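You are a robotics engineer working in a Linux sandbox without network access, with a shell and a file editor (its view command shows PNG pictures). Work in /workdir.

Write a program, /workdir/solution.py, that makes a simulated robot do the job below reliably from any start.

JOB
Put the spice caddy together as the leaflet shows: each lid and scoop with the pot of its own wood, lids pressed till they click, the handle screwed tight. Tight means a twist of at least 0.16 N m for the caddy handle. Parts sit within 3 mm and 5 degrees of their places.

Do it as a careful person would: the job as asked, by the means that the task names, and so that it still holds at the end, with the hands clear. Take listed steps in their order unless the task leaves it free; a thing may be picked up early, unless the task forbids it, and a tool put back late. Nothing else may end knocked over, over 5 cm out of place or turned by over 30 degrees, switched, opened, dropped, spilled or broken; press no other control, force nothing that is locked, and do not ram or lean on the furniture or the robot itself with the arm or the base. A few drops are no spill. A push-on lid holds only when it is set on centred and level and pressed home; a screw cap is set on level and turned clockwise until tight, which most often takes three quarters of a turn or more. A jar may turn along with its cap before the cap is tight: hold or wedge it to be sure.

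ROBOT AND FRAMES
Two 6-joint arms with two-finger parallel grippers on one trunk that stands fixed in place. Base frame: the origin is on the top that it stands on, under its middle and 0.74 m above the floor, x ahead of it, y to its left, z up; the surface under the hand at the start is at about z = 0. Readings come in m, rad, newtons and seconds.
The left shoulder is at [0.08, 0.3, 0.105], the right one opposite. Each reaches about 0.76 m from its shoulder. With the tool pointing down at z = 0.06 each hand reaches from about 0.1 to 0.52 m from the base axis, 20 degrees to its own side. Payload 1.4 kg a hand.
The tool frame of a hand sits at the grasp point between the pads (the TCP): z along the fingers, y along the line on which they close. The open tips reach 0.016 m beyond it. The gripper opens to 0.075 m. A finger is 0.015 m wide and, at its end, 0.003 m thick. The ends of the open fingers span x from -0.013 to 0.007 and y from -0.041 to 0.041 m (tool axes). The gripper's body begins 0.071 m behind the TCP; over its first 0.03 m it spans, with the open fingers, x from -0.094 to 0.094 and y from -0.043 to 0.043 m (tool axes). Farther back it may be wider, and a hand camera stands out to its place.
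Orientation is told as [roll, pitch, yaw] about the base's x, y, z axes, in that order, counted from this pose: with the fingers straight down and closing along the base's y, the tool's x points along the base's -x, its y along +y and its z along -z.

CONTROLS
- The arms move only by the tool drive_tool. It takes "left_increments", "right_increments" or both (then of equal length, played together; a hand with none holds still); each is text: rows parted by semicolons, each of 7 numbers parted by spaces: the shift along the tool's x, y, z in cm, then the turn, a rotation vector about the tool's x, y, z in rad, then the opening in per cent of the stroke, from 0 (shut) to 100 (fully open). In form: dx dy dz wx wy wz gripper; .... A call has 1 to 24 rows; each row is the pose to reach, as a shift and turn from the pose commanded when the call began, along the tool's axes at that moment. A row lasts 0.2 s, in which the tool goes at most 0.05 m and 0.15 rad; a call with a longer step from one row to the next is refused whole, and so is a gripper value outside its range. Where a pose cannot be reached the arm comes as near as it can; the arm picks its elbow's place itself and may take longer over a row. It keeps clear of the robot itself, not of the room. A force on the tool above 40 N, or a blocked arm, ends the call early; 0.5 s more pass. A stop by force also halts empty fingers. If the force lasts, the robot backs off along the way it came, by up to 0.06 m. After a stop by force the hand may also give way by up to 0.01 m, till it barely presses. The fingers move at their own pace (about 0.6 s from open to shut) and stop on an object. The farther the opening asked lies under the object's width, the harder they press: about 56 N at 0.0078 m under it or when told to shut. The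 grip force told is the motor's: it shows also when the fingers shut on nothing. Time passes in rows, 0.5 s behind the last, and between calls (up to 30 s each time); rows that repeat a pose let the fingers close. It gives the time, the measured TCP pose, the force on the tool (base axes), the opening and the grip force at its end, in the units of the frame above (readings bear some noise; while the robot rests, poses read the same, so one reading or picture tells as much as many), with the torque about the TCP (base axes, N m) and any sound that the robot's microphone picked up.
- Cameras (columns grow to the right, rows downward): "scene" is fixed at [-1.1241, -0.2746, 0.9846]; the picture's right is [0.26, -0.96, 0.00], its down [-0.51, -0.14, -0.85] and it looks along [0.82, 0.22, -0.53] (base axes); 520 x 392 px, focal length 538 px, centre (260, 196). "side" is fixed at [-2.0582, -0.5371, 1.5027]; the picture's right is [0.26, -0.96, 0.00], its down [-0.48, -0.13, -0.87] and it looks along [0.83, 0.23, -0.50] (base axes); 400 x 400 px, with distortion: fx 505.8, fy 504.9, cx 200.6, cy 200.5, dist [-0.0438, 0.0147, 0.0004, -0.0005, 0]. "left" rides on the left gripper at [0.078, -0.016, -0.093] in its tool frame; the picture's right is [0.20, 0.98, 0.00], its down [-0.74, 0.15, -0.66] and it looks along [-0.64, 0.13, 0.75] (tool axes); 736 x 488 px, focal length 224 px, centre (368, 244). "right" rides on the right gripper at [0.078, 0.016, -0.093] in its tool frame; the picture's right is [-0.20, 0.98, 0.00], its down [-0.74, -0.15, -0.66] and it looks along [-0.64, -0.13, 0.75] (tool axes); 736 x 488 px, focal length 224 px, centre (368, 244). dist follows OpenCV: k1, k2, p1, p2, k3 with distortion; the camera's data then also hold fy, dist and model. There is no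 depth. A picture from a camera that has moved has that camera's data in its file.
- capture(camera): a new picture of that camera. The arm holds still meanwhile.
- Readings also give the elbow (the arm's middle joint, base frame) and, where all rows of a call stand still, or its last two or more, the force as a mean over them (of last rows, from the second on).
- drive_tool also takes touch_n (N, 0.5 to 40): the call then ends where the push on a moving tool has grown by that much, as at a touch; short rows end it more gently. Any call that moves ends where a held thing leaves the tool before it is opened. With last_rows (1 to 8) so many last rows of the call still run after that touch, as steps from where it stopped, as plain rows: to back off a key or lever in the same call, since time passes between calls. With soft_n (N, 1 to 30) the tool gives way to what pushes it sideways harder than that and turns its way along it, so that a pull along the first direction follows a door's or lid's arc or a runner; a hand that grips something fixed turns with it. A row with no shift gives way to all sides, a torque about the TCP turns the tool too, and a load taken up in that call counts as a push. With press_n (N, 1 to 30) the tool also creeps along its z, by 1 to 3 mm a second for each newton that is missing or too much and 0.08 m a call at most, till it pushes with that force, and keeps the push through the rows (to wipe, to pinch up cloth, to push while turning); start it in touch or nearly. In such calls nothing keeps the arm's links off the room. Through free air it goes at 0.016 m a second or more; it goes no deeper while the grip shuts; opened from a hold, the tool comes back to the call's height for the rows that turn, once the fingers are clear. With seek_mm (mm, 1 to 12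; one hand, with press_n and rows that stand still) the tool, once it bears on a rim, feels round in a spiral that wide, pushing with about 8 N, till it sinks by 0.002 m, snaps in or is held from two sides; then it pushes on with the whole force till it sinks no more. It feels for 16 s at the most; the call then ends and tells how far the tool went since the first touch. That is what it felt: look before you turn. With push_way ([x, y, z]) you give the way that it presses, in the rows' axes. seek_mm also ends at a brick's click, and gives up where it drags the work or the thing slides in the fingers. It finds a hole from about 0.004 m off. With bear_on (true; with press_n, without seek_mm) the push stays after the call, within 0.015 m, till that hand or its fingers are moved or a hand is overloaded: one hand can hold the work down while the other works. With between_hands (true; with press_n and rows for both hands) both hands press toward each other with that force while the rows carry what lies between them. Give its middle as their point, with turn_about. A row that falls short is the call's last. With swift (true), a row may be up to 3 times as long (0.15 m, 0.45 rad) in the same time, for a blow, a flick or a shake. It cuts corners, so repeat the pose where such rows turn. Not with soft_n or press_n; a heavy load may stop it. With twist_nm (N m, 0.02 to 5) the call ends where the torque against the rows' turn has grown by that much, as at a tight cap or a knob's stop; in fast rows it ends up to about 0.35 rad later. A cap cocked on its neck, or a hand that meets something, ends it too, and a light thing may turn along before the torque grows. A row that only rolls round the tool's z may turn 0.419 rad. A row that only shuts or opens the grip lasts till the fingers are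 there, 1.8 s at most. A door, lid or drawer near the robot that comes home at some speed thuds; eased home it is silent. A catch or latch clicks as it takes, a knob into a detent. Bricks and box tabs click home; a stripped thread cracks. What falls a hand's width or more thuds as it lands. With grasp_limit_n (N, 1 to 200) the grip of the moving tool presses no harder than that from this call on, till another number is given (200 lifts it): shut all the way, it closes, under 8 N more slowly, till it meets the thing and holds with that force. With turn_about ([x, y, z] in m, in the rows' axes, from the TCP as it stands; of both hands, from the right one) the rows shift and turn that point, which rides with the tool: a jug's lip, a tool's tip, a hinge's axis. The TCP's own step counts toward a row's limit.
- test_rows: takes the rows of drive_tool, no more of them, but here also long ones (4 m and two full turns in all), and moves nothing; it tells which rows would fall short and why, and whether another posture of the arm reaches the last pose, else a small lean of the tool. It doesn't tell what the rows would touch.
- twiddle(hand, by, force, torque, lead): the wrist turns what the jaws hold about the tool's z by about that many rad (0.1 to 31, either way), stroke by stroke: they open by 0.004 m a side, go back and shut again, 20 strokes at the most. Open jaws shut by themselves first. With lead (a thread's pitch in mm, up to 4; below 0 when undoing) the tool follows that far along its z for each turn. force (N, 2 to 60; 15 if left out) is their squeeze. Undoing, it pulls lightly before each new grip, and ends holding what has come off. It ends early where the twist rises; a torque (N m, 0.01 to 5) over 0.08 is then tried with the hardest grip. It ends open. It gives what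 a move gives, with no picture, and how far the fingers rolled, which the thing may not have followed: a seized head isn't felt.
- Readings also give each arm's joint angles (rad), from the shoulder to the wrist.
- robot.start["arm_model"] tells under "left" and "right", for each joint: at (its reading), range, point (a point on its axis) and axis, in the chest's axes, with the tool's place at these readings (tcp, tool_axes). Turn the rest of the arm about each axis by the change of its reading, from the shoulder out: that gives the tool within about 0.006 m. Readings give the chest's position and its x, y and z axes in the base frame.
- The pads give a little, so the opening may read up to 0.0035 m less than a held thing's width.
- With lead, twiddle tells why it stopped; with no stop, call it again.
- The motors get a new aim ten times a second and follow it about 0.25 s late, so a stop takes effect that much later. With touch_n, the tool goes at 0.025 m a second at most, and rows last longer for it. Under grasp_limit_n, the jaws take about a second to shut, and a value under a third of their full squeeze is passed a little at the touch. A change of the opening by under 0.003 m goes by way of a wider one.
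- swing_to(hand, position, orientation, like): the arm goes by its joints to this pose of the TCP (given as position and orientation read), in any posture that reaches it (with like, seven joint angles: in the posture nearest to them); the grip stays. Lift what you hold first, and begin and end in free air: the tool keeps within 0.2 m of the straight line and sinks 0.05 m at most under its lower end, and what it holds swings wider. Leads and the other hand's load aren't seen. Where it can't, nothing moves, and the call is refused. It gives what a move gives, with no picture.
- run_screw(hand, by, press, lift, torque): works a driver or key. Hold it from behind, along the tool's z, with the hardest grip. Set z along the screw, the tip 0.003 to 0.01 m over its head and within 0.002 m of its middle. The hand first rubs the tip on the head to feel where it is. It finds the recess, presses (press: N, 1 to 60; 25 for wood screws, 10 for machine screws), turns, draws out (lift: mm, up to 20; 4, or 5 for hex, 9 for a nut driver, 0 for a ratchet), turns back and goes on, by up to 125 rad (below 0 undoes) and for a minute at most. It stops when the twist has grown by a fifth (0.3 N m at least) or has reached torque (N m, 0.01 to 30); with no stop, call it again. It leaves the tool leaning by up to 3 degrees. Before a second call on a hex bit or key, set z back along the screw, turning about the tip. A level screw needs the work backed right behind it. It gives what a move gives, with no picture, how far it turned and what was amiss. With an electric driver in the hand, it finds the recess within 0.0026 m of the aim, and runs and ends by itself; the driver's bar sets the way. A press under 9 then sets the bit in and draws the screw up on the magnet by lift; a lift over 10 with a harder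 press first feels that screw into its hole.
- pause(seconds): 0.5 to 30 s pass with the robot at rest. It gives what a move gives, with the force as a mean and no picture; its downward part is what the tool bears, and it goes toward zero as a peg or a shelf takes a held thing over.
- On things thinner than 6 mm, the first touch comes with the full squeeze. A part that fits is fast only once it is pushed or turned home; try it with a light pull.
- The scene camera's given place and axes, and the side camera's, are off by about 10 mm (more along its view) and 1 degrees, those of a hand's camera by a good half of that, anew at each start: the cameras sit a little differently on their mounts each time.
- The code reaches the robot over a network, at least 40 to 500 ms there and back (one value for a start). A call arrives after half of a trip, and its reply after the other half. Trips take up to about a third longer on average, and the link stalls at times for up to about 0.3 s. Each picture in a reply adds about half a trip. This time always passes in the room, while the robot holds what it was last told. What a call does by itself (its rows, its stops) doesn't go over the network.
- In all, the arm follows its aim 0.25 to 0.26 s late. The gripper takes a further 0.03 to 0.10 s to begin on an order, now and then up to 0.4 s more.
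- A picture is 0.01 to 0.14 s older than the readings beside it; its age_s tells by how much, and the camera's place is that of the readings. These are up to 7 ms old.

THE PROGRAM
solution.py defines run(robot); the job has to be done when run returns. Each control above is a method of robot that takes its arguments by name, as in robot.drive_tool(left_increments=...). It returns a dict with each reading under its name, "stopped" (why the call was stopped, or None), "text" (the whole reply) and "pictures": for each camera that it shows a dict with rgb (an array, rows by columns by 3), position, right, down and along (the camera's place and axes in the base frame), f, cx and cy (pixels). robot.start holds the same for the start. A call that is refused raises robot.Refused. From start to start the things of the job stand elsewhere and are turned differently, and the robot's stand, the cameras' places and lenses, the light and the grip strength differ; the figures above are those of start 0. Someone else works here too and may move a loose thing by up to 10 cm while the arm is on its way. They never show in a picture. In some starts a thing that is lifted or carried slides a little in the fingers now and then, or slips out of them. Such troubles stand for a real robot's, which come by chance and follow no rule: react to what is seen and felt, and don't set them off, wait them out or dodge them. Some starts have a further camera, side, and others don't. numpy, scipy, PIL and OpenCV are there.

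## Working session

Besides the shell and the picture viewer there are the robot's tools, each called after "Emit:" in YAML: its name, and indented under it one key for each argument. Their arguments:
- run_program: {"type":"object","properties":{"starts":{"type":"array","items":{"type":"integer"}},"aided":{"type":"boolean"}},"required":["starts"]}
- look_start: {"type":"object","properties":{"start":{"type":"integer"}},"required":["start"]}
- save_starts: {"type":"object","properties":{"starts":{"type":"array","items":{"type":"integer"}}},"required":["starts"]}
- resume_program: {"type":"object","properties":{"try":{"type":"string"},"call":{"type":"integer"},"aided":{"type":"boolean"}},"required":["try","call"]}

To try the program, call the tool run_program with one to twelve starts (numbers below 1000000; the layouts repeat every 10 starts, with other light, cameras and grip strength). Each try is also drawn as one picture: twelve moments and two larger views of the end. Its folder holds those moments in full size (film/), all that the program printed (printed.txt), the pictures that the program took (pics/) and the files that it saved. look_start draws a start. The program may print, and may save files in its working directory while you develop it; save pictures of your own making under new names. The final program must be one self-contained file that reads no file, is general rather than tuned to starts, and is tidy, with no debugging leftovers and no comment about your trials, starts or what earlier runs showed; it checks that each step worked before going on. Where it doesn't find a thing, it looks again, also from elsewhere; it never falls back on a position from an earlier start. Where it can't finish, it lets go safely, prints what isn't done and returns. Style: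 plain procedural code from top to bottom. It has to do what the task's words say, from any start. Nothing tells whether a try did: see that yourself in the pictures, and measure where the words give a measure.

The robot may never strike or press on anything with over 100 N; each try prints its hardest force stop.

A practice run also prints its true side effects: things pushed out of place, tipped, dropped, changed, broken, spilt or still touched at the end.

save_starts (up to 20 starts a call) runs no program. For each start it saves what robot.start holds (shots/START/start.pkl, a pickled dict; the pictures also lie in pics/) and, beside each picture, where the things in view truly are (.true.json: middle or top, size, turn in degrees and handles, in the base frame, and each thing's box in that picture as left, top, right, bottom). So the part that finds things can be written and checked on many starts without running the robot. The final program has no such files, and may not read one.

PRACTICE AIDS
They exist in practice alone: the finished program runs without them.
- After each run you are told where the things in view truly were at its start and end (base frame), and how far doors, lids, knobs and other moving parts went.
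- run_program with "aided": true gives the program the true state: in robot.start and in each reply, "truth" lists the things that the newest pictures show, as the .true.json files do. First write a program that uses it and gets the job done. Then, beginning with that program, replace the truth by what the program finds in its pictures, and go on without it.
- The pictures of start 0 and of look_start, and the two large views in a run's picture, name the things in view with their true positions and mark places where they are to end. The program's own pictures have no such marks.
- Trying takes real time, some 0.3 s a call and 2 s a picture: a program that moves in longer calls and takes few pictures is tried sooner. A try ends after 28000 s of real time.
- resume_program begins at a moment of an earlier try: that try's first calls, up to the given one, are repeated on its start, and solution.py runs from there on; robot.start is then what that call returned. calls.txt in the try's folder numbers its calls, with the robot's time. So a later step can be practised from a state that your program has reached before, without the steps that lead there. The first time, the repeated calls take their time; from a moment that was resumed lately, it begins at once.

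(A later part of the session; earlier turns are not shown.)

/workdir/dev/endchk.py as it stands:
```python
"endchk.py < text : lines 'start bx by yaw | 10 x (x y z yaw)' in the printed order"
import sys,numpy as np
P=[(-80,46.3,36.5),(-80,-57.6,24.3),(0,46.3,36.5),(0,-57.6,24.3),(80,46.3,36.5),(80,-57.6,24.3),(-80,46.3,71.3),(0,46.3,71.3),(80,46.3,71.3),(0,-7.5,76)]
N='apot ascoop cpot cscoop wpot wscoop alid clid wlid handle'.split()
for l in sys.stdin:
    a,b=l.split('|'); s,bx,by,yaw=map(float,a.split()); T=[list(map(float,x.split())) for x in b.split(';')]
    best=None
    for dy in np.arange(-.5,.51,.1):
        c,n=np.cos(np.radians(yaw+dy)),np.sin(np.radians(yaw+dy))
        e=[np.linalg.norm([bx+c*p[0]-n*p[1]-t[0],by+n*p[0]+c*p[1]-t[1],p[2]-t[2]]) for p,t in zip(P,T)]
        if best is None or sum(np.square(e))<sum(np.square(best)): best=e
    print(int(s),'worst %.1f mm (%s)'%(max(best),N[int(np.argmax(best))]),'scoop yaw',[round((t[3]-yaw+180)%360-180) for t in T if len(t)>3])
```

Emit:
run_program:
  starts: [230,231,232,233,234,235,236,237,238,239]

```text
start 230: the program ran to its end; ended at 958 s after 518 calls; force stops 0; side effects: none; picture: runs/041_start230/film.png
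truly, at the start (base frame, m): caddy board middle [0.321, 0.187, 0.017], turned 35.0 degrees; ash spice pot middle [0.747, 0.225, 0.025], turned 57.0 degrees; ash spice scoop middle [0.139, -0.11, 0.021], turned 76.0 degrees; cherry spice pot middle [0.604, 0.258, 0.025], turned 50.0 degrees; cherry spice scoop middle [0.134, 0.094, 0.007], turned 5.0 degrees; walnut spice pot middle [0.513, 0.339, 0.025], turned -159.0 degrees; walnut spice scoop middle [0.248, -0.056, 0.014], turned -103.0 degrees; ash pot lid middle [0.301, -0.2, 0.016], turned -40.0 degrees; cherry pot lid middle [0.492, 0.119, 0.016], turned -145.0 degrees; walnut pot lid middle [-0.037, -0.131, 0.016], turned 59.0 degrees; caddy handle middle [0.778, 0.316, 0.056], turned 139.0 degrees; scoop rest middle [0.187, -0.065, 0.007], turned -131.0 degrees; leaflet middle [0.571, -0.075, 0.133], turned -134.0 degrees
truly, at the end (base frame, m): caddy board middle [0.319, 0.189, 0.017], turned 35.0 degrees; ash spice pot middle [0.227, 0.182, 0.036], turned -12.0 degrees; ash spice scoop middle [0.287, 0.097, 0.024], turned 35.0 degrees; cherry spice pot middle [0.292, 0.228, 0.036], turned 10.0 degrees; cherry spice scoop middle [0.352, 0.141, 0.024], turned 35.0 degrees; walnut spice pot middle [0.358, 0.273, 0.036], turned -169.0 degrees; walnut spice scoop middle [0.419, 0.188, 0.024], turned 35.0 degrees; ash pot lid middle [0.227, 0.182, 0.071], turned 4.0 degrees; cherry pot lid middle [0.292, 0.228, 0.071], turned 169.0 degrees; walnut pot lid middle [0.358, 0.273, 0.071], turned -17.0 degrees; caddy handle middle [0.323, 0.183, 0.076], turned 122.0 degrees; scoop rest middle [0.187, -0.065, 0.007], turned -131.0 degrees
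The caddy is put together.

start 231: the program ran to its end; ended at 816 s after 470 calls; force stops 0; side effects: none; picture: runs/041_start231/film.png
truly, at the start (base frame, m): caddy board middle [0.357, 0.199, 0.017], turned -91.0 degrees; ash spice pot middle [0.333, 0.426, 0.025], turned 156.0 degrees; ash spice scoop middle [0.17, -0.025, 0.007], turned -119.0 degrees; cherry spice pot middle [0.16, 0.487, 0.025], turned -161.0 degrees; cherry spice scoop middle [0.285, -0.256, 0.007], turned 140.0 degrees; walnut spice pot middle [0.215, 0.631, 0.025], turned 115.0 degrees; walnut spice scoop middle [0.223, 0.132, 0.007], turned 122.0 degrees; ash pot lid middle [0.564, -0.063, 0.016], turned -101.0 degrees; cherry pot lid middle [0.384, 0.013, 0.016], turned 116.0 degrees; walnut pot lid middle [0.488, -0.27, 0.016], turned -142.0 degrees; caddy handle middle [0.385, 0.544, 0.056], turned -165.0 degrees; leaflet middle [0.571, 0.304, 0.133], turned -92.0 degrees; oiled scoop middle [0.341, -0.543, 0.024], turned 0.0 degrees; scoop rest middle [0.266, -0.08, 0.007], turned -90.0 degrees; oiled spoon middle [0.158, -0.531, 0.02], turned 0.0 degrees; oiled scoop middle [0.341, -0.634, 0.024], turned 0.0 degrees
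truly, at the end (base frame, m): caddy board middle [0.358, 0.2, 0.017], turned -91.0 degrees; ash spice pot middle [0.406, 0.28, 0.036], turned 126.0 degrees; ash spice scoop middle [0.302, 0.282, 0.024], turned -91.0 degrees; cherry spice pot middle [0.404, 0.199, 0.036], turned -177.0 degrees; cherry spice scoop middle [0.302, 0.201, 0.024], turned -90.0 degrees; walnut spice pot middle [0.403, 0.119, 0.036], turned 24.0 degrees; walnut spice scoop middle [0.298, 0.122, 0.024], turned -91.0 degrees; ash pot lid middle [0.406, 0.28, 0.071], turned -72.0 degrees; cherry pot lid middle [0.404, 0.199, 0.071], turned -168.0 degrees; walnut pot lid middle [0.403, 0.119, 0.071], turned -21.0 degrees; caddy handle middle [0.35, 0.2, 0.076], turned 155.0 degrees; oiled spoon middle [0.158, -0.531, 0.02], turned 0.0 degrees; oiled scoop middle [0.341, -0.543, 0.024], turned 0.0 degrees; oiled spoon middle [0.158, -0.6, 0.02], turned 0.0 degrees; oiled spoon rest middle [0.162, -0.635, 0.007], turned -90.0 degrees; scoop rest middle [0.266, -0.08, 0.007], turned -90.0 degrees
Trying again: the walnut lid cannot be put down as it is held.
Trying again: the walnut lid cannot be put down as it is held.
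The caddy is put together.

start 232: the program ran to its end; ended at 824 s after 474 calls; force stops 0; side effects: none; picture: runs/041_start232/film.png
truly, at the start (base frame, m): caddy board middle [0.253, 0.122, 0.017], turned 153.0 degrees; ash spice pot middle [0.352, 0.512, 0.025], turned -99.0 degrees; ash spice scoop middle [0.185, -0.263, 0.007], turned 20.0 degrees; cherry spice pot middle [0.316, 0.341, 0.025], turned 3.0 degrees; cherry spice scoop middle [0.175, -0.204, 0.007], turned -178.0 degrees; walnut spice pot middle [0.452, 0.354, 0.025], turned -175.0 degrees; walnut spice scoop middle [0.492, -0.306, 0.007], turned -71.0 degrees; ash pot lid middle [0.348, -0.342, 0.016], turned 21.0 degrees; cherry pot lid middle [0.454, -0.044, 0.016], turned -133.0 degrees; walnut pot lid middle [0.447, -0.171, 0.016], turned 19.0 degrees; caddy handle middle [0.262, 0.48, 0.056], turned 7.0 degrees; scoop rest middle [0.293, -0.158, 0.007], turned -115.0 degrees; leaflet middle [0.611, 0.113, 0.133], turned -89.0 degrees; oiled scoop middle [0.341, -0.643, 0.024], turned 0.0 degrees; oiled spoon middle [0.158, -0.631, 0.02], turned 0.0 degrees
truly, at the end (base frame, m): caddy board middle [0.256, 0.118, 0.017], turned 149.0 degrees; ash spice pot middle [0.301, 0.037, 0.036], turned -175.0 degrees; ash spice scoop middle [0.353, 0.126, 0.024], turned 149.0 degrees; cherry spice pot middle [0.232, 0.079, 0.036], turned -89.0 degrees; cherry spice scoop middle [0.285, 0.167, 0.024], turned 149.0 degrees; walnut spice pot middle [0.164, 0.12, 0.036], turned 122.0 degrees; walnut spice scoop middle [0.217, 0.211, 0.024], turned 148.0 degrees; cherry pot lid middle [0.232, 0.079, 0.071], turned -103.0 degrees; walnut pot lid middle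 [0.164, 0.12, 0.071], turned 80.0 degrees; caddy handle middle [0.26, 0.125, 0.076], turned -68.0 degrees; scoop rest middle [0.293, -0.158, 0.007], turned -115.0 degrees; oiled spoon middle [0.158, -0.631, 0.02], turned 0.0 degrees; oiled scoop middle [0.341, -0.643, 0.024], turned 0.0 degrees; oiled spoon middle [0.158, -0.7, 0.02], turned 0.0 degrees; oiled spoon rest middle [0.162, -0.735, 0.007], turned -90.0 degrees; oiled scoop middle [0.341, -0.734, 0.024], turned 0.0 degrees
Trying again: the cherry scoop is not where it was.
The caddy is put together.

start 233: the program ran to its end; ended at 864 s after 524 calls; force stops 0; side effects: none; picture: runs/041_start233/film.png
truly, at the start (base frame, m): caddy board middle [0.458, 0.194, 0.017], turned -68.0 degrees; ash spice pot middle [0.677, 0.343, 0.025], turned -96.0 degrees; ash spice scoop middle [0.222, -0.102, 0.007], turned 117.0 degrees; cherry spice pot middle [0.728, 0.218, 0.025], turned 29.0 degrees; cherry spice scoop middle [0.344, -0.03, 0.007], turned -28.0 degrees; walnut spice pot middle [0.473, 0.446, 0.025], turned 28.0 degrees; walnut spice scoop middle [0.248, 0.136, 0.007], turned -7.0 degrees; ash pot lid middle [-0.001, -0.125, 0.016], turned -52.0 degrees; cherry pot lid middle [0.098, 0.091, 0.016], turned -71.0 degrees; walnut pot lid middle [0.256, -0.188, 0.016], turned 132.0 degrees; caddy handle middle [0.591, 0.485, 0.056], turned -29.0 degrees; scoop rest middle [0.131, -0.032, 0.007], turned -135.0 degrees; leaflet middle [0.596, -0.038, 0.133], turned -135.0 degrees
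truly, at the end (base frame, m): caddy board middle [0.462, 0.192, 0.017], turned -68.0 degrees; ash spice pot middle [0.475, 0.284, 0.036], turned -104.0 degrees; ash spice scoop middle [0.377, 0.244, 0.024], turned -68.0 degrees; cherry spice pot middle [0.505, 0.209, 0.036], turned -100.0 degrees; cherry spice scoop middle [0.41, 0.17, 0.024], turned -67.0 degrees; walnut spice pot middle [0.535, 0.135, 0.036], turned 5.0 degrees; walnut spice scoop middle [0.437, 0.097, 0.024], turned -68.0 degrees; ash pot lid middle [0.475, 0.284, 0.071], turned 53.0 degrees; cherry pot lid middle [0.505, 0.209, 0.071], turned 33.0 degrees; walnut pot lid middle [0.535, 0.135, 0.071], turned -172.0 degrees; caddy handle middle [0.455, 0.189, 0.076], turned -68.0 degrees; scoop rest middle [0.131, -0.032, 0.007], turned -135.0 degrees; oiled scoop middle [-0.143, -0.413, 0.024], turned -45.0 degrees
Trying again: the cherry pot is not to be seen in the fingers.
Trying again: something is in the way on the table.
The caddy is put together.

start 234: the program ran to its end; ended at 981 s after 478 calls; force stops 0; side effects: none; picture: runs/041_start234/film.png
truly, at the start (base frame, m): caddy board middle [0.378, 0.251, 0.017], turned -88.0 degrees; ash spice pot middle [0.379, 0.466, 0.025], turned 27.0 degrees; ash spice scoop middle [0.455, -0.253, 0.007], turned 118.0 degrees; cherry spice pot middle [0.529, 0.523, 0.025], turned -146.0 degrees; cherry spice scoop middle [0.213, 0.116, 0.007], turned 179.0 degrees; walnut spice pot middle [0.216, 0.24, 0.025], turned -170.0 degrees; walnut spice scoop middle [0.359, -0.176, 0.007], turned -99.0 degrees; ash pot lid middle [0.44, -0.147, 0.016], turned 146.0 degrees; cherry pot lid middle [0.424, 0.003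, 0.016], turned -40.0 degrees; walnut pot lid middle [0.075, -0.082, 0.016], turned -30.0 degrees; caddy handle middle [0.254, 0.432, 0.056], turned 166.0 degrees; oiled scoop middle [0.341, -0.543, 0.024], turned 0.0 degrees; scoop rest middle [0.266, -0.08, 0.007], turned -90.0 degrees; oiled spoon middle [0.158, -0.531, 0.02], turned 0.0 degrees; oiled scoop middle [0.341, -0.634, 0.024], turned 0.0 degrees; oiled scoop rest middle [0.336, -0.635, 0.007], turned -90.0 degrees
truly, at the end (base frame, m): caddy board middle [0.38, 0.251, 0.017], turned -89.0 degrees; ash spice pot middle [0.424, 0.332, 0.036], turned -46.0 degrees; ash spice scoop middle [0.32, 0.329, 0.024], turned -88.0 degrees; cherry spice pot middle [0.426, 0.252, 0.036], turned -115.0 degrees; cherry spice scoop middle [0.323, 0.251, 0.024], turned -88.0 degrees; walnut spice pot middle [0.429, 0.173, 0.036], turned -123.0 degrees; walnut spice scoop middle [0.325, 0.169, 0.024], turned -89.0 degrees; ash pot lid middle [0.424, 0.332, 0.071], turned -167.0 degrees; cherry pot lid middle [0.426, 0.252, 0.071], turned 35.0 degrees; walnut pot lid middle [0.429, 0.173, 0.071], turned -165.0 degrees; caddy handle middle [0.372, 0.251, 0.076], turned 122.0 degrees; oiled spoon middle [0.158, -0.531, 0.02], turned 0.0 degrees; oiled scoop middle [0.341, -0.543, 0.024], turned 0.0 degrees; oiled spoon middle [0.158, -0.6, 0.02], turned 0.0 degrees; oiled spoon rest middle [0.162, -0.635, 0.007], turned -90.0 degrees; scoop rest middle [0.266, -0.08, 0.007], turned -90.0 degrees
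The caddy is put together.

start 235: the program ran to its end; ended at 805 s after 440 calls; force stops 0; side effects: none; picture: runs/041_start235/film.png
truly, at the start (base frame, m): caddy board middle [0.383, 0.206, 0.017], turned 102.0 degrees; ash spice pot middle [0.283, 0.549, 0.025], turned 169.0 degrees; ash spice scoop middle [0.416, -0.243, 0.007], turned -36.0 degrees; cherry spice pot middle [0.217, 0.422, 0.025], turned 103.0 degrees; cherry spice scoop middle [0.277, 0.016, 0.007], turned -167.0 degrees; walnut spice pot middle [0.506, 0.478, 0.025], turned -23.0 degrees; walnut spice scoop middle [0.197, -0.221, 0.007], turned 80.0 degrees; ash pot lid middle [0.162, -0.012, 0.016], turned -130.0 degrees; cherry pot lid middle [0.431, 0.002, 0.016], turned 93.0 degrees; walnut pot lid middle [0.423, -0.099, 0.016], turned 11.0 degrees; caddy handle middle [0.228, 0.314, 0.056], turned 77.0 degrees; scoop rest middle [0.321, -0.111, 0.007], turned -89.0 degrees; oiled scoop middle [0.341, -0.543, 0.024], turned 0.0 degrees; oiled spoon middle [0.158, -0.531, 0.02], turned 0.0 degrees; oiled scoop middle [0.341, -0.634, 0.024], turned 0.0 degrees; oiled scoop rest middle [0.336, -0.635, 0.007], turned -90.0 degrees
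truly, at the end (base frame, m): caddy board middle [0.381, 0.205, 0.017], turned 101.0 degrees; ash spice pot middle [0.351, 0.117, 0.036], turned 29.0 degrees; ash spice scoop middle [0.454, 0.139, 0.024], turned 101.0 degrees; cherry spice pot middle [0.336, 0.197, 0.036], turned -51.0 degrees; cherry spice scoop middle [0.437, 0.216, 0.024], turned 102.0 degrees; walnut spice pot middle [0.321, 0.274, 0.036], turned -13.0 degrees; walnut spice scoop middle [0.422, 0.296, 0.024], turned 101.0 degrees; ash pot lid middle [0.351, 0.117, 0.071], turned -85.0 degrees; cherry pot lid middle [0.336, 0.197, 0.071], turned 138.0 degrees; walnut pot lid middle [0.321, 0.274, 0.071], turned 55.0 degrees; caddy handle middle [0.389, 0.206, 0.076], turned 13.0 degrees; oiled spoon middle [0.158, -0.531, 0.02], turned 0.0 degrees; oiled scoop middle [0.341, -0.543, 0.024], turned 0.0 degrees; oiled spoon middle [0.158, -0.6, 0.02], turned 0.0 degrees; scoop rest middle [0.321, -0.111, 0.007], turned -89.0 degrees; oiled spoon rest middle [0.162, -0.635, 0.007], turned -90.0 degrees
The caddy is put together.

start 236: the program ran to its end; ended at 724 s after 448 calls; force stops 0; side effects: none; picture: runs/041_start236/film.png
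truly, at the start (base frame, m): caddy board middle [0.266, 0.211, 0.017], turned -21.0 degrees; ash spice pot middle [0.307, 0.491, 0.025], turned 151.0 degrees; ash spice scoop middle [0.12, -0.046, 0.007], turned -8.0 degrees; cherry spice pot middle [0.398, 0.544, 0.025], turned -101.0 degrees; cherry spice scoop middle [0.142, -0.127, 0.007], turned -164.0 degrees; walnut spice pot middle [0.277, 0.393, 0.025], turned -106.0 degrees; walnut spice scoop middle [0.195, 0.023, 0.007], turned 48.0 degrees; ash pot lid middle [0.335, -0.315, 0.016], turned -18.0 degrees; cherry pot lid middle [0.358, -0.152, 0.016], turned -47.0 degrees; walnut pot lid middle [0.475, -0.152, 0.016], turned 1.0 degrees; caddy handle middle [0.164, 0.492, 0.056], turned -53.0 degrees; leaflet middle [0.531, 0.139, 0.133], turned -89.0 degrees; scoop rest middle [0.226, -0.11, 0.007], turned -85.0 degrees; oiled scoop middle [0.291, -0.593, 0.024], turned 0.0 degrees; oiled spoon middle [0.108, -0.581, 0.02], turned 0.0 degrees; oiled scoop middle [0.291, -0.684, 0.024], turned 0.0 degrees
truly, at the end (base frame, m): caddy board middle [0.266, 0.212, 0.017], turned -22.0 degrees; ash spice pot middle [0.209, 0.284, 0.036], turned 162.0 degrees; ash spice scoop middle [0.171, 0.188, 0.024], turned -22.0 degrees; cherry spice pot middle [0.284, 0.255, 0.036], turned 73.0 degrees; cherry spice scoop middle [0.246, 0.159, 0.024], turned -21.0 degrees; walnut spice pot middle [0.358, 0.226, 0.036], turned -158.0 degrees; walnut spice scoop middle [0.32, 0.129, 0.024], turned -21.0 degrees; ash pot lid middle [0.209, 0.284, 0.071], turned 119.0 degrees; cherry pot lid middle [0.284, 0.255, 0.071], turned -59.0 degrees; walnut pot lid middle [0.358, 0.226, 0.071], turned -13.0 degrees;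 caddy handle middle [0.264, 0.205, 0.076], turned -144.0 degrees; oiled scoop middle [0.291, -0.593, 0.024], turned 0.0 degrees; oiled spoon middle [0.108, -0.581, 0.02], turned 0.0 degrees; scoop rest middle [0.226, -0.11, 0.007], turned -85.0 degrees; oiled spoon middle [0.108, -0.65, 0.02], turned 0.0 degrees; oiled scoop middle [0.291, -0.684, 0.024], turned 0.0 degrees
The caddy is put together.

start 237: the program ran to its end; ended at 823 s after 491 calls; force stops 0; side effects: none; picture: runs/041_start237/film.png
truly, at the start (base frame, m): caddy board middle [0.332, 0.231, 0.017], turned -93.0 degrees; ash spice pot middle [0.352, 0.689, 0.025], turned 32.0 degrees; ash spice scoop middle [0.493, -0.194, 0.007], turned -43.0 degrees; cherry spice pot middle [0.454, 0.43, 0.025], turned 52.0 degrees; cherry spice scoop middle [0.186, 0.035, 0.007], turned -180.0 degrees; walnut spice pot middle [0.261, 0.423, 0.025], turned -1.0 degrees; walnut spice scoop middle [0.197, -0.181, 0.007], turned -165.0 degrees; ash pot lid middle [0.572, -0.058, 0.016], turned -165.0 degrees; cherry pot lid middle [0.189, 0.098, 0.016], turned 176.0 degrees; walnut pot lid middle [0.378, 0.027, 0.016], turned -66.0 degrees; caddy handle middle [0.162, 0.234, 0.056], turned 94.0 degrees; leaflet middle [0.607, 0.248, 0.133], turned -91.0 degrees; oiled scoop middle [0.341, -0.543, 0.024], turned 0.0 degrees; scoop rest middle [0.266, -0.08, 0.007], turned -90.0 degrees; oiled spoon middle [0.158, -0.531, 0.02], turned 0.0 degrees; oiled scoop middle [0.341, -0.634, 0.024], turned 0.0 degrees
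truly, at the end (base frame, m): caddy board middle [0.332, 0.233, 0.017], turned -93.0 degrees; ash spice pot middle [0.383, 0.31, 0.036], turned -16.0 degrees; ash spice scoop middle [0.279, 0.315, 0.024], turned -92.0 degrees; cherry spice pot middle [0.378, 0.231, 0.036], turned -176.0 degrees; cherry spice scoop middle [0.275, 0.237, 0.024], turned -93.0 degrees; walnut spice pot middle [0.374, 0.151, 0.036], turned -65.0 degrees; walnut spice scoop middle [0.271, 0.158, 0.024], turned -92.0 degrees; ash pot lid middle [0.383, 0.31, 0.071], turned -28.0 degrees; cherry pot lid middle [0.378, 0.231, 0.071], turned -94.0 degrees; walnut pot lid middle [0.374, 0.151, 0.071], turned -51.0 degrees; caddy handle middle [0.324, 0.234, 0.076], turned 79.0 degrees; oiled spoon middle [0.158, -0.531, 0.02], turned 0.0 degrees; oiled scoop middle [0.341, -0.543, 0.024], turned 0.0 degrees; oiled spoon middle [0.158, -0.6, 0.02], turned 0.0 degrees; oiled spoon rest middle [0.162, -0.635, 0.007], turned -90.0 degrees; scoop rest middle [0.266, -0.08, 0.007], turned -90.0 degrees
The caddy is put together.

start 238: the program ran to its end; ended at 886 s after 517 calls; force stops 0; side effects: none; picture: runs/041_start238/film.png
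truly, at the start (base frame, m): caddy board middle [0.392, 0.144, 0.017], turned -142.0 degrees; ash spice pot middle [0.679, 0.351, 0.025], turned -57.0 degrees; ash spice scoop middle [0.319, -0.067, 0.007], turned 55.0 degrees; cherry spice pot middle [0.39, 0.386, 0.025], turned 97.0 degrees; cherry spice scoop middle [0.26, -0.212, 0.007], turned 39.0 degrees; walnut spice pot middle [0.573, 0.259, 0.025], turned 167.0 degrees; walnut spice scoop middle [0.092, -0.112, 0.017], turned 153.0 degrees; ash pot lid middle [0.039, 0.144, 0.016], turned -108.0 degrees; cherry pot lid middle [0.228, -0.09, 0.016], turned -136.0 degrees; walnut pot lid middle [0.263, 0.259, 0.016], turned -83.0 degrees; caddy handle middle [0.518, 0.5, 0.056], turned -124.0 degrees; scoop rest middle [0.12, -0.055, 0.007], turned -150.0 degrees; leaflet middle [0.547, -0.066, 0.133], turned -129.0 degrees
truly, at the end (base frame, m): caddy board middle [0.392, 0.142, 0.017], turned -142.0 degrees; ash spice pot middle [0.484, 0.154, 0.036], turned -110.0 degrees; ash spice scoop middle [0.419, 0.235, 0.024], turned -142.0 degrees; cherry spice pot middle [0.42, 0.105, 0.036], turned -15.0 degrees; cherry spice scoop middle [0.358, 0.187, 0.024], turned -142.0 degrees; walnut spice pot middle [0.358, 0.056, 0.036], turned 132.0 degrees; walnut spice scoop middle [0.295, 0.138, 0.024], turned -143.0 degrees; ash pot lid middle [0.484, 0.154, 0.071], turned -93.0 degrees; cherry pot lid middle [0.42, 0.105, 0.071], turned -93.0 degrees; walnut pot lid middle [0.358, 0.056, 0.071], turned -96.0 degrees; caddy handle middle [0.388, 0.147, 0.076], turned -157.0 degrees; scoop rest middle [0.12, -0.055, 0.007], turned -150.0 degrees; oiled scoop middle [-0.143, -0.413, 0.024], turned -45.0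 degrees; leaflet middle [0.547, -0.066, 0.133], turned -129.0 degrees
Trying again: the left arm was stopped: stopped in row 9 (left hand): the held thing left the tool; the commanded pose is now the measured one.
Trying again: the left arm did not get where it was sent.
The caddy is put together.

start 239: the program ran to its end; ended at 912 s after 472 calls; force stops 0; side effects: none; picture: runs/041_start239/film.png
truly, at the start (base frame, m): caddy board middle [0.239, 0.179, 0.017], turned 94.0 degrees; ash spice pot middle [0.221, 0.443, 0.025], turned 81.0 degrees; ash spice scoop middle [0.423, -0.329, 0.007], turned -162.0 degrees; cherry spice pot middle [0.548, 0.397, 0.025], turned -94.0 degrees; cherry spice scoop middle [0.312, -0.328, 0.007], turned 12.0 degrees; walnut spice pot middle [0.419, 0.33, 0.025], turned -78.0 degrees; walnut spice scoop middle [0.186, -0.15, 0.007], turned 18.0 degrees; ash pot lid middle [0.156, -0.033, 0.016], turned 167.0 degrees; cherry pot lid middle [0.414, 0.082, 0.016], turned 12.0 degrees; walnut pot lid middle [0.337, -0.129, 0.016], turned 95.0 degrees; caddy handle middle [0.492, 0.473, 0.056], turned 19.0 degrees; scoop rest middle [0.266, -0.18, 0.007], turned -90.0 degrees; oiled scoop middle [0.341, -0.643, 0.024], turned 0.0 degrees; oiled spoon middle [0.158, -0.631, 0.02], turned 0.0 degrees; leaflet middle [0.6, 0.079, 0.133], turned -92.0 degrees
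truly, at the end (base frame, m): caddy board middle [0.238, 0.179, 0.017], turned 94.0 degrees; ash spice pot middle [0.197, 0.097, 0.036], turned -21.0 degrees; ash spice scoop middle [0.301, 0.103, 0.024], turned 94.0 degrees; cherry spice pot middle [0.192, 0.176, 0.036], turned -106.0 degrees; cherry spice scoop middle [0.295, 0.183, 0.024], turned 95.0 degrees; walnut spice pot middle [0.186, 0.256, 0.036], turned 30.0 degrees; walnut spice scoop middle [0.29, 0.262, 0.024], turned 95.0 degrees; ash pot lid middle [0.197, 0.097, 0.071], turned 177.0 degrees; cherry pot lid middle [0.192, 0.176, 0.071], turned 42.0 degrees; walnut pot lid middle [0.186, 0.256, 0.071], turned 141.0 degrees; caddy handle middle [0.246, 0.179, 0.076], turned -38.0 degrees; scoop rest middle [0.266, -0.18, 0.007], turned -90.0 degrees; oiled spoon middle [0.158, -0.631, 0.02], turned 0.0 degrees; oiled scoop middle [0.341, -0.643, 0.024], turned 0.0 degrees; oiled spoon middle [0.158, -0.7, 0.02], turned 0.0 degrees; oiled spoon rest middle [0.162, -0.735, 0.007], turned -90.0 degrees
The caddy is put together.
```

View /workdir/runs/041_start232/film.png

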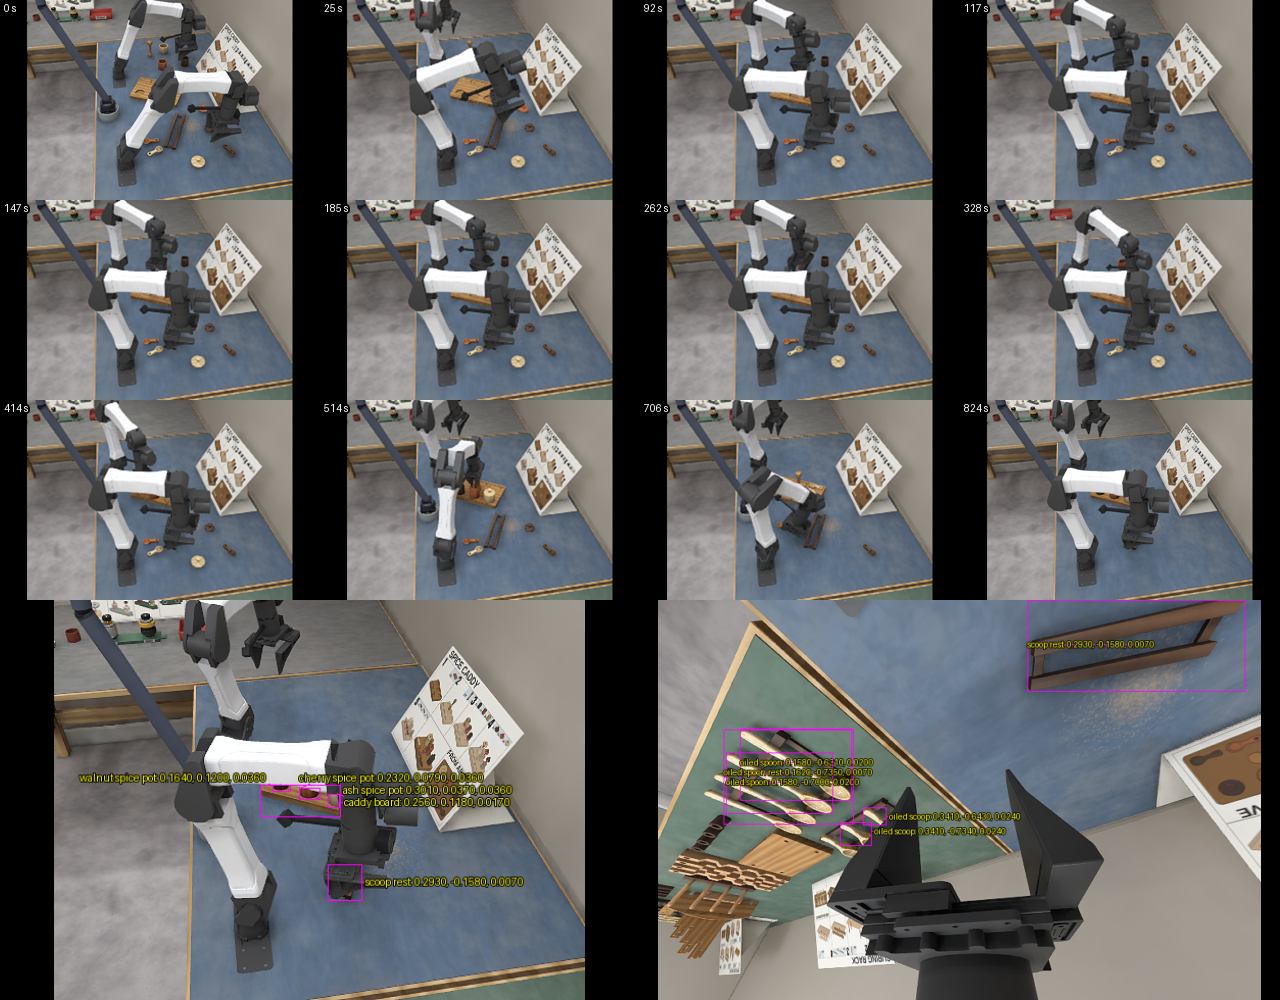

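```bash
cd /workdir; export OMP_NUM_THREADS=1; python dev/endchk.py <<'E'
230 319 189 35|227 182 36;287 97 24 35;292 228 36;352 141 24 35;358 273 36;419 188 24 35;227 182 71;292 228 71;358 273 71;323 183 76
231 358 200 -91|406 280 36;302 282 24 -91;404 199 36;302 201 24 -90;403 119 36;298 122 24 -91;406 280 71;404 199 71;403 119 71;350 200 76
232 256 118 149|301 37 36;353 126 24 149;232 79 36;285 167 24 149;164 120 36;217 211 24 148;301 37 71;232 79 71;164 120 71;260 125 76
233 462 192 -68|475 284 36;377 244 24 -68;505 209 36;410 170 24 -67;535 135 36;437 97 24 -68;475 284 71;505 209 71;535 135 71;455 189 76
234 380 251 -89|424 332 36;320 329 24 -88;426 252 36;323 251 24 -88;429 173 36;325 169 24 -89;424 332 71;426 252 71;429 173 71;372 251 76
235 381 205 101|351 117 36;454 139 24 101;336 197 36;437 216 24 102;321 274 36;422 296 24 101;351 117 71;336 197 71;321 274 71;389 206 76
236 266 212 -22|209 284 36;171 188 24 -22;284 255 36;246 159 24 -21;358 226 36;320 129 24 -21;209 284 71;284 255 71;358 226 71;264 205 76
237 332 233 -93|383 310 36;279 315 24 -92;378 231 36;275 237 24 -93;374 151 36;271 158 24 -92;383 310 71;378 231 71;374 151 71;324 234 76
238 392 142 -142|484 154 36;419 235 24 -142;420 105 36;358 187 24 -142;358 56 36;295 138 24 -143;484 154 71;420 105 71;358 56 71;388 147 76
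239 238 179 94|197 97 36;301 103 24 94;192 176 36;295 183 24 95;186 256 36;290 262 24 95;197 97 71;192 176 71;186 256 71;246 179 76
E
ls runs/041_start232 runs/041_start232/film; ls runs/041_start232/pics | tail -5; tail -20 runs/041_start232/calls.txt
```

```text
230 worst 1.6 mm (wscoop) scoop yaw [0, 0, 0]
231 worst 1.6 mm (cscoop) scoop yaw [0, 1, 0]
232 worst 2.3 mm (wscoop) scoop yaw [0, 0, -1]
233 worst 1.8 mm (wscoop) scoop yaw [0, 1, 0]
234 worst 1.6 mm (cscoop) scoop yaw [1, 1, 0]
235 worst 1.6 mm (ascoop) scoop yaw [0, 1, 0]
236 worst 1.3 mm (cscoop) scoop yaw [0, 1, 1]
237 worst 1.9 mm (wscoop) scoop yaw [1, 0, 1]
238 worst 1.8 mm (ascoop) scoop yaw [0, 0, -1]
239 worst 1.0 mm (apot) scoop yaw [0, 1, 1]
runs/041_start232:
calls.txt
film
film.png
pics
printed.txt
solution.py

runs/041_start232/film:
00_0s.png
01_25s.png
02_92s.png
03_117s.png
04_147s.png
05_185s.png
06_262s.png
07_328s.png
08_414s.png
09_514s.png
10_706s.png
11_824s.png
516_right.png
519_left.json
519_left.png
521_left.json
521_left.png
455 781.0 s capture
456 783.1 s drive_tool
457 784.6 s drive_tool
458 788.1 s drive_tool
459 790.0 s drive_tool
460 791.1 s drive_tool
461 792.1 s drive_tool
462 793.8 s drive_tool
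463 795.5 s drive_tool
464 795.7 s capture
465 798.3 s drive_tool
466 798.5 s capture
467 803.9 s drive_tool
468 804.1 s capture
469 809.4 s drive_tool
470 814.7 s drive_tool
471 814.9 s capture
472 821.2 s drive_tool
473 821.4 s capture
474 824.3 s drive_tool
```

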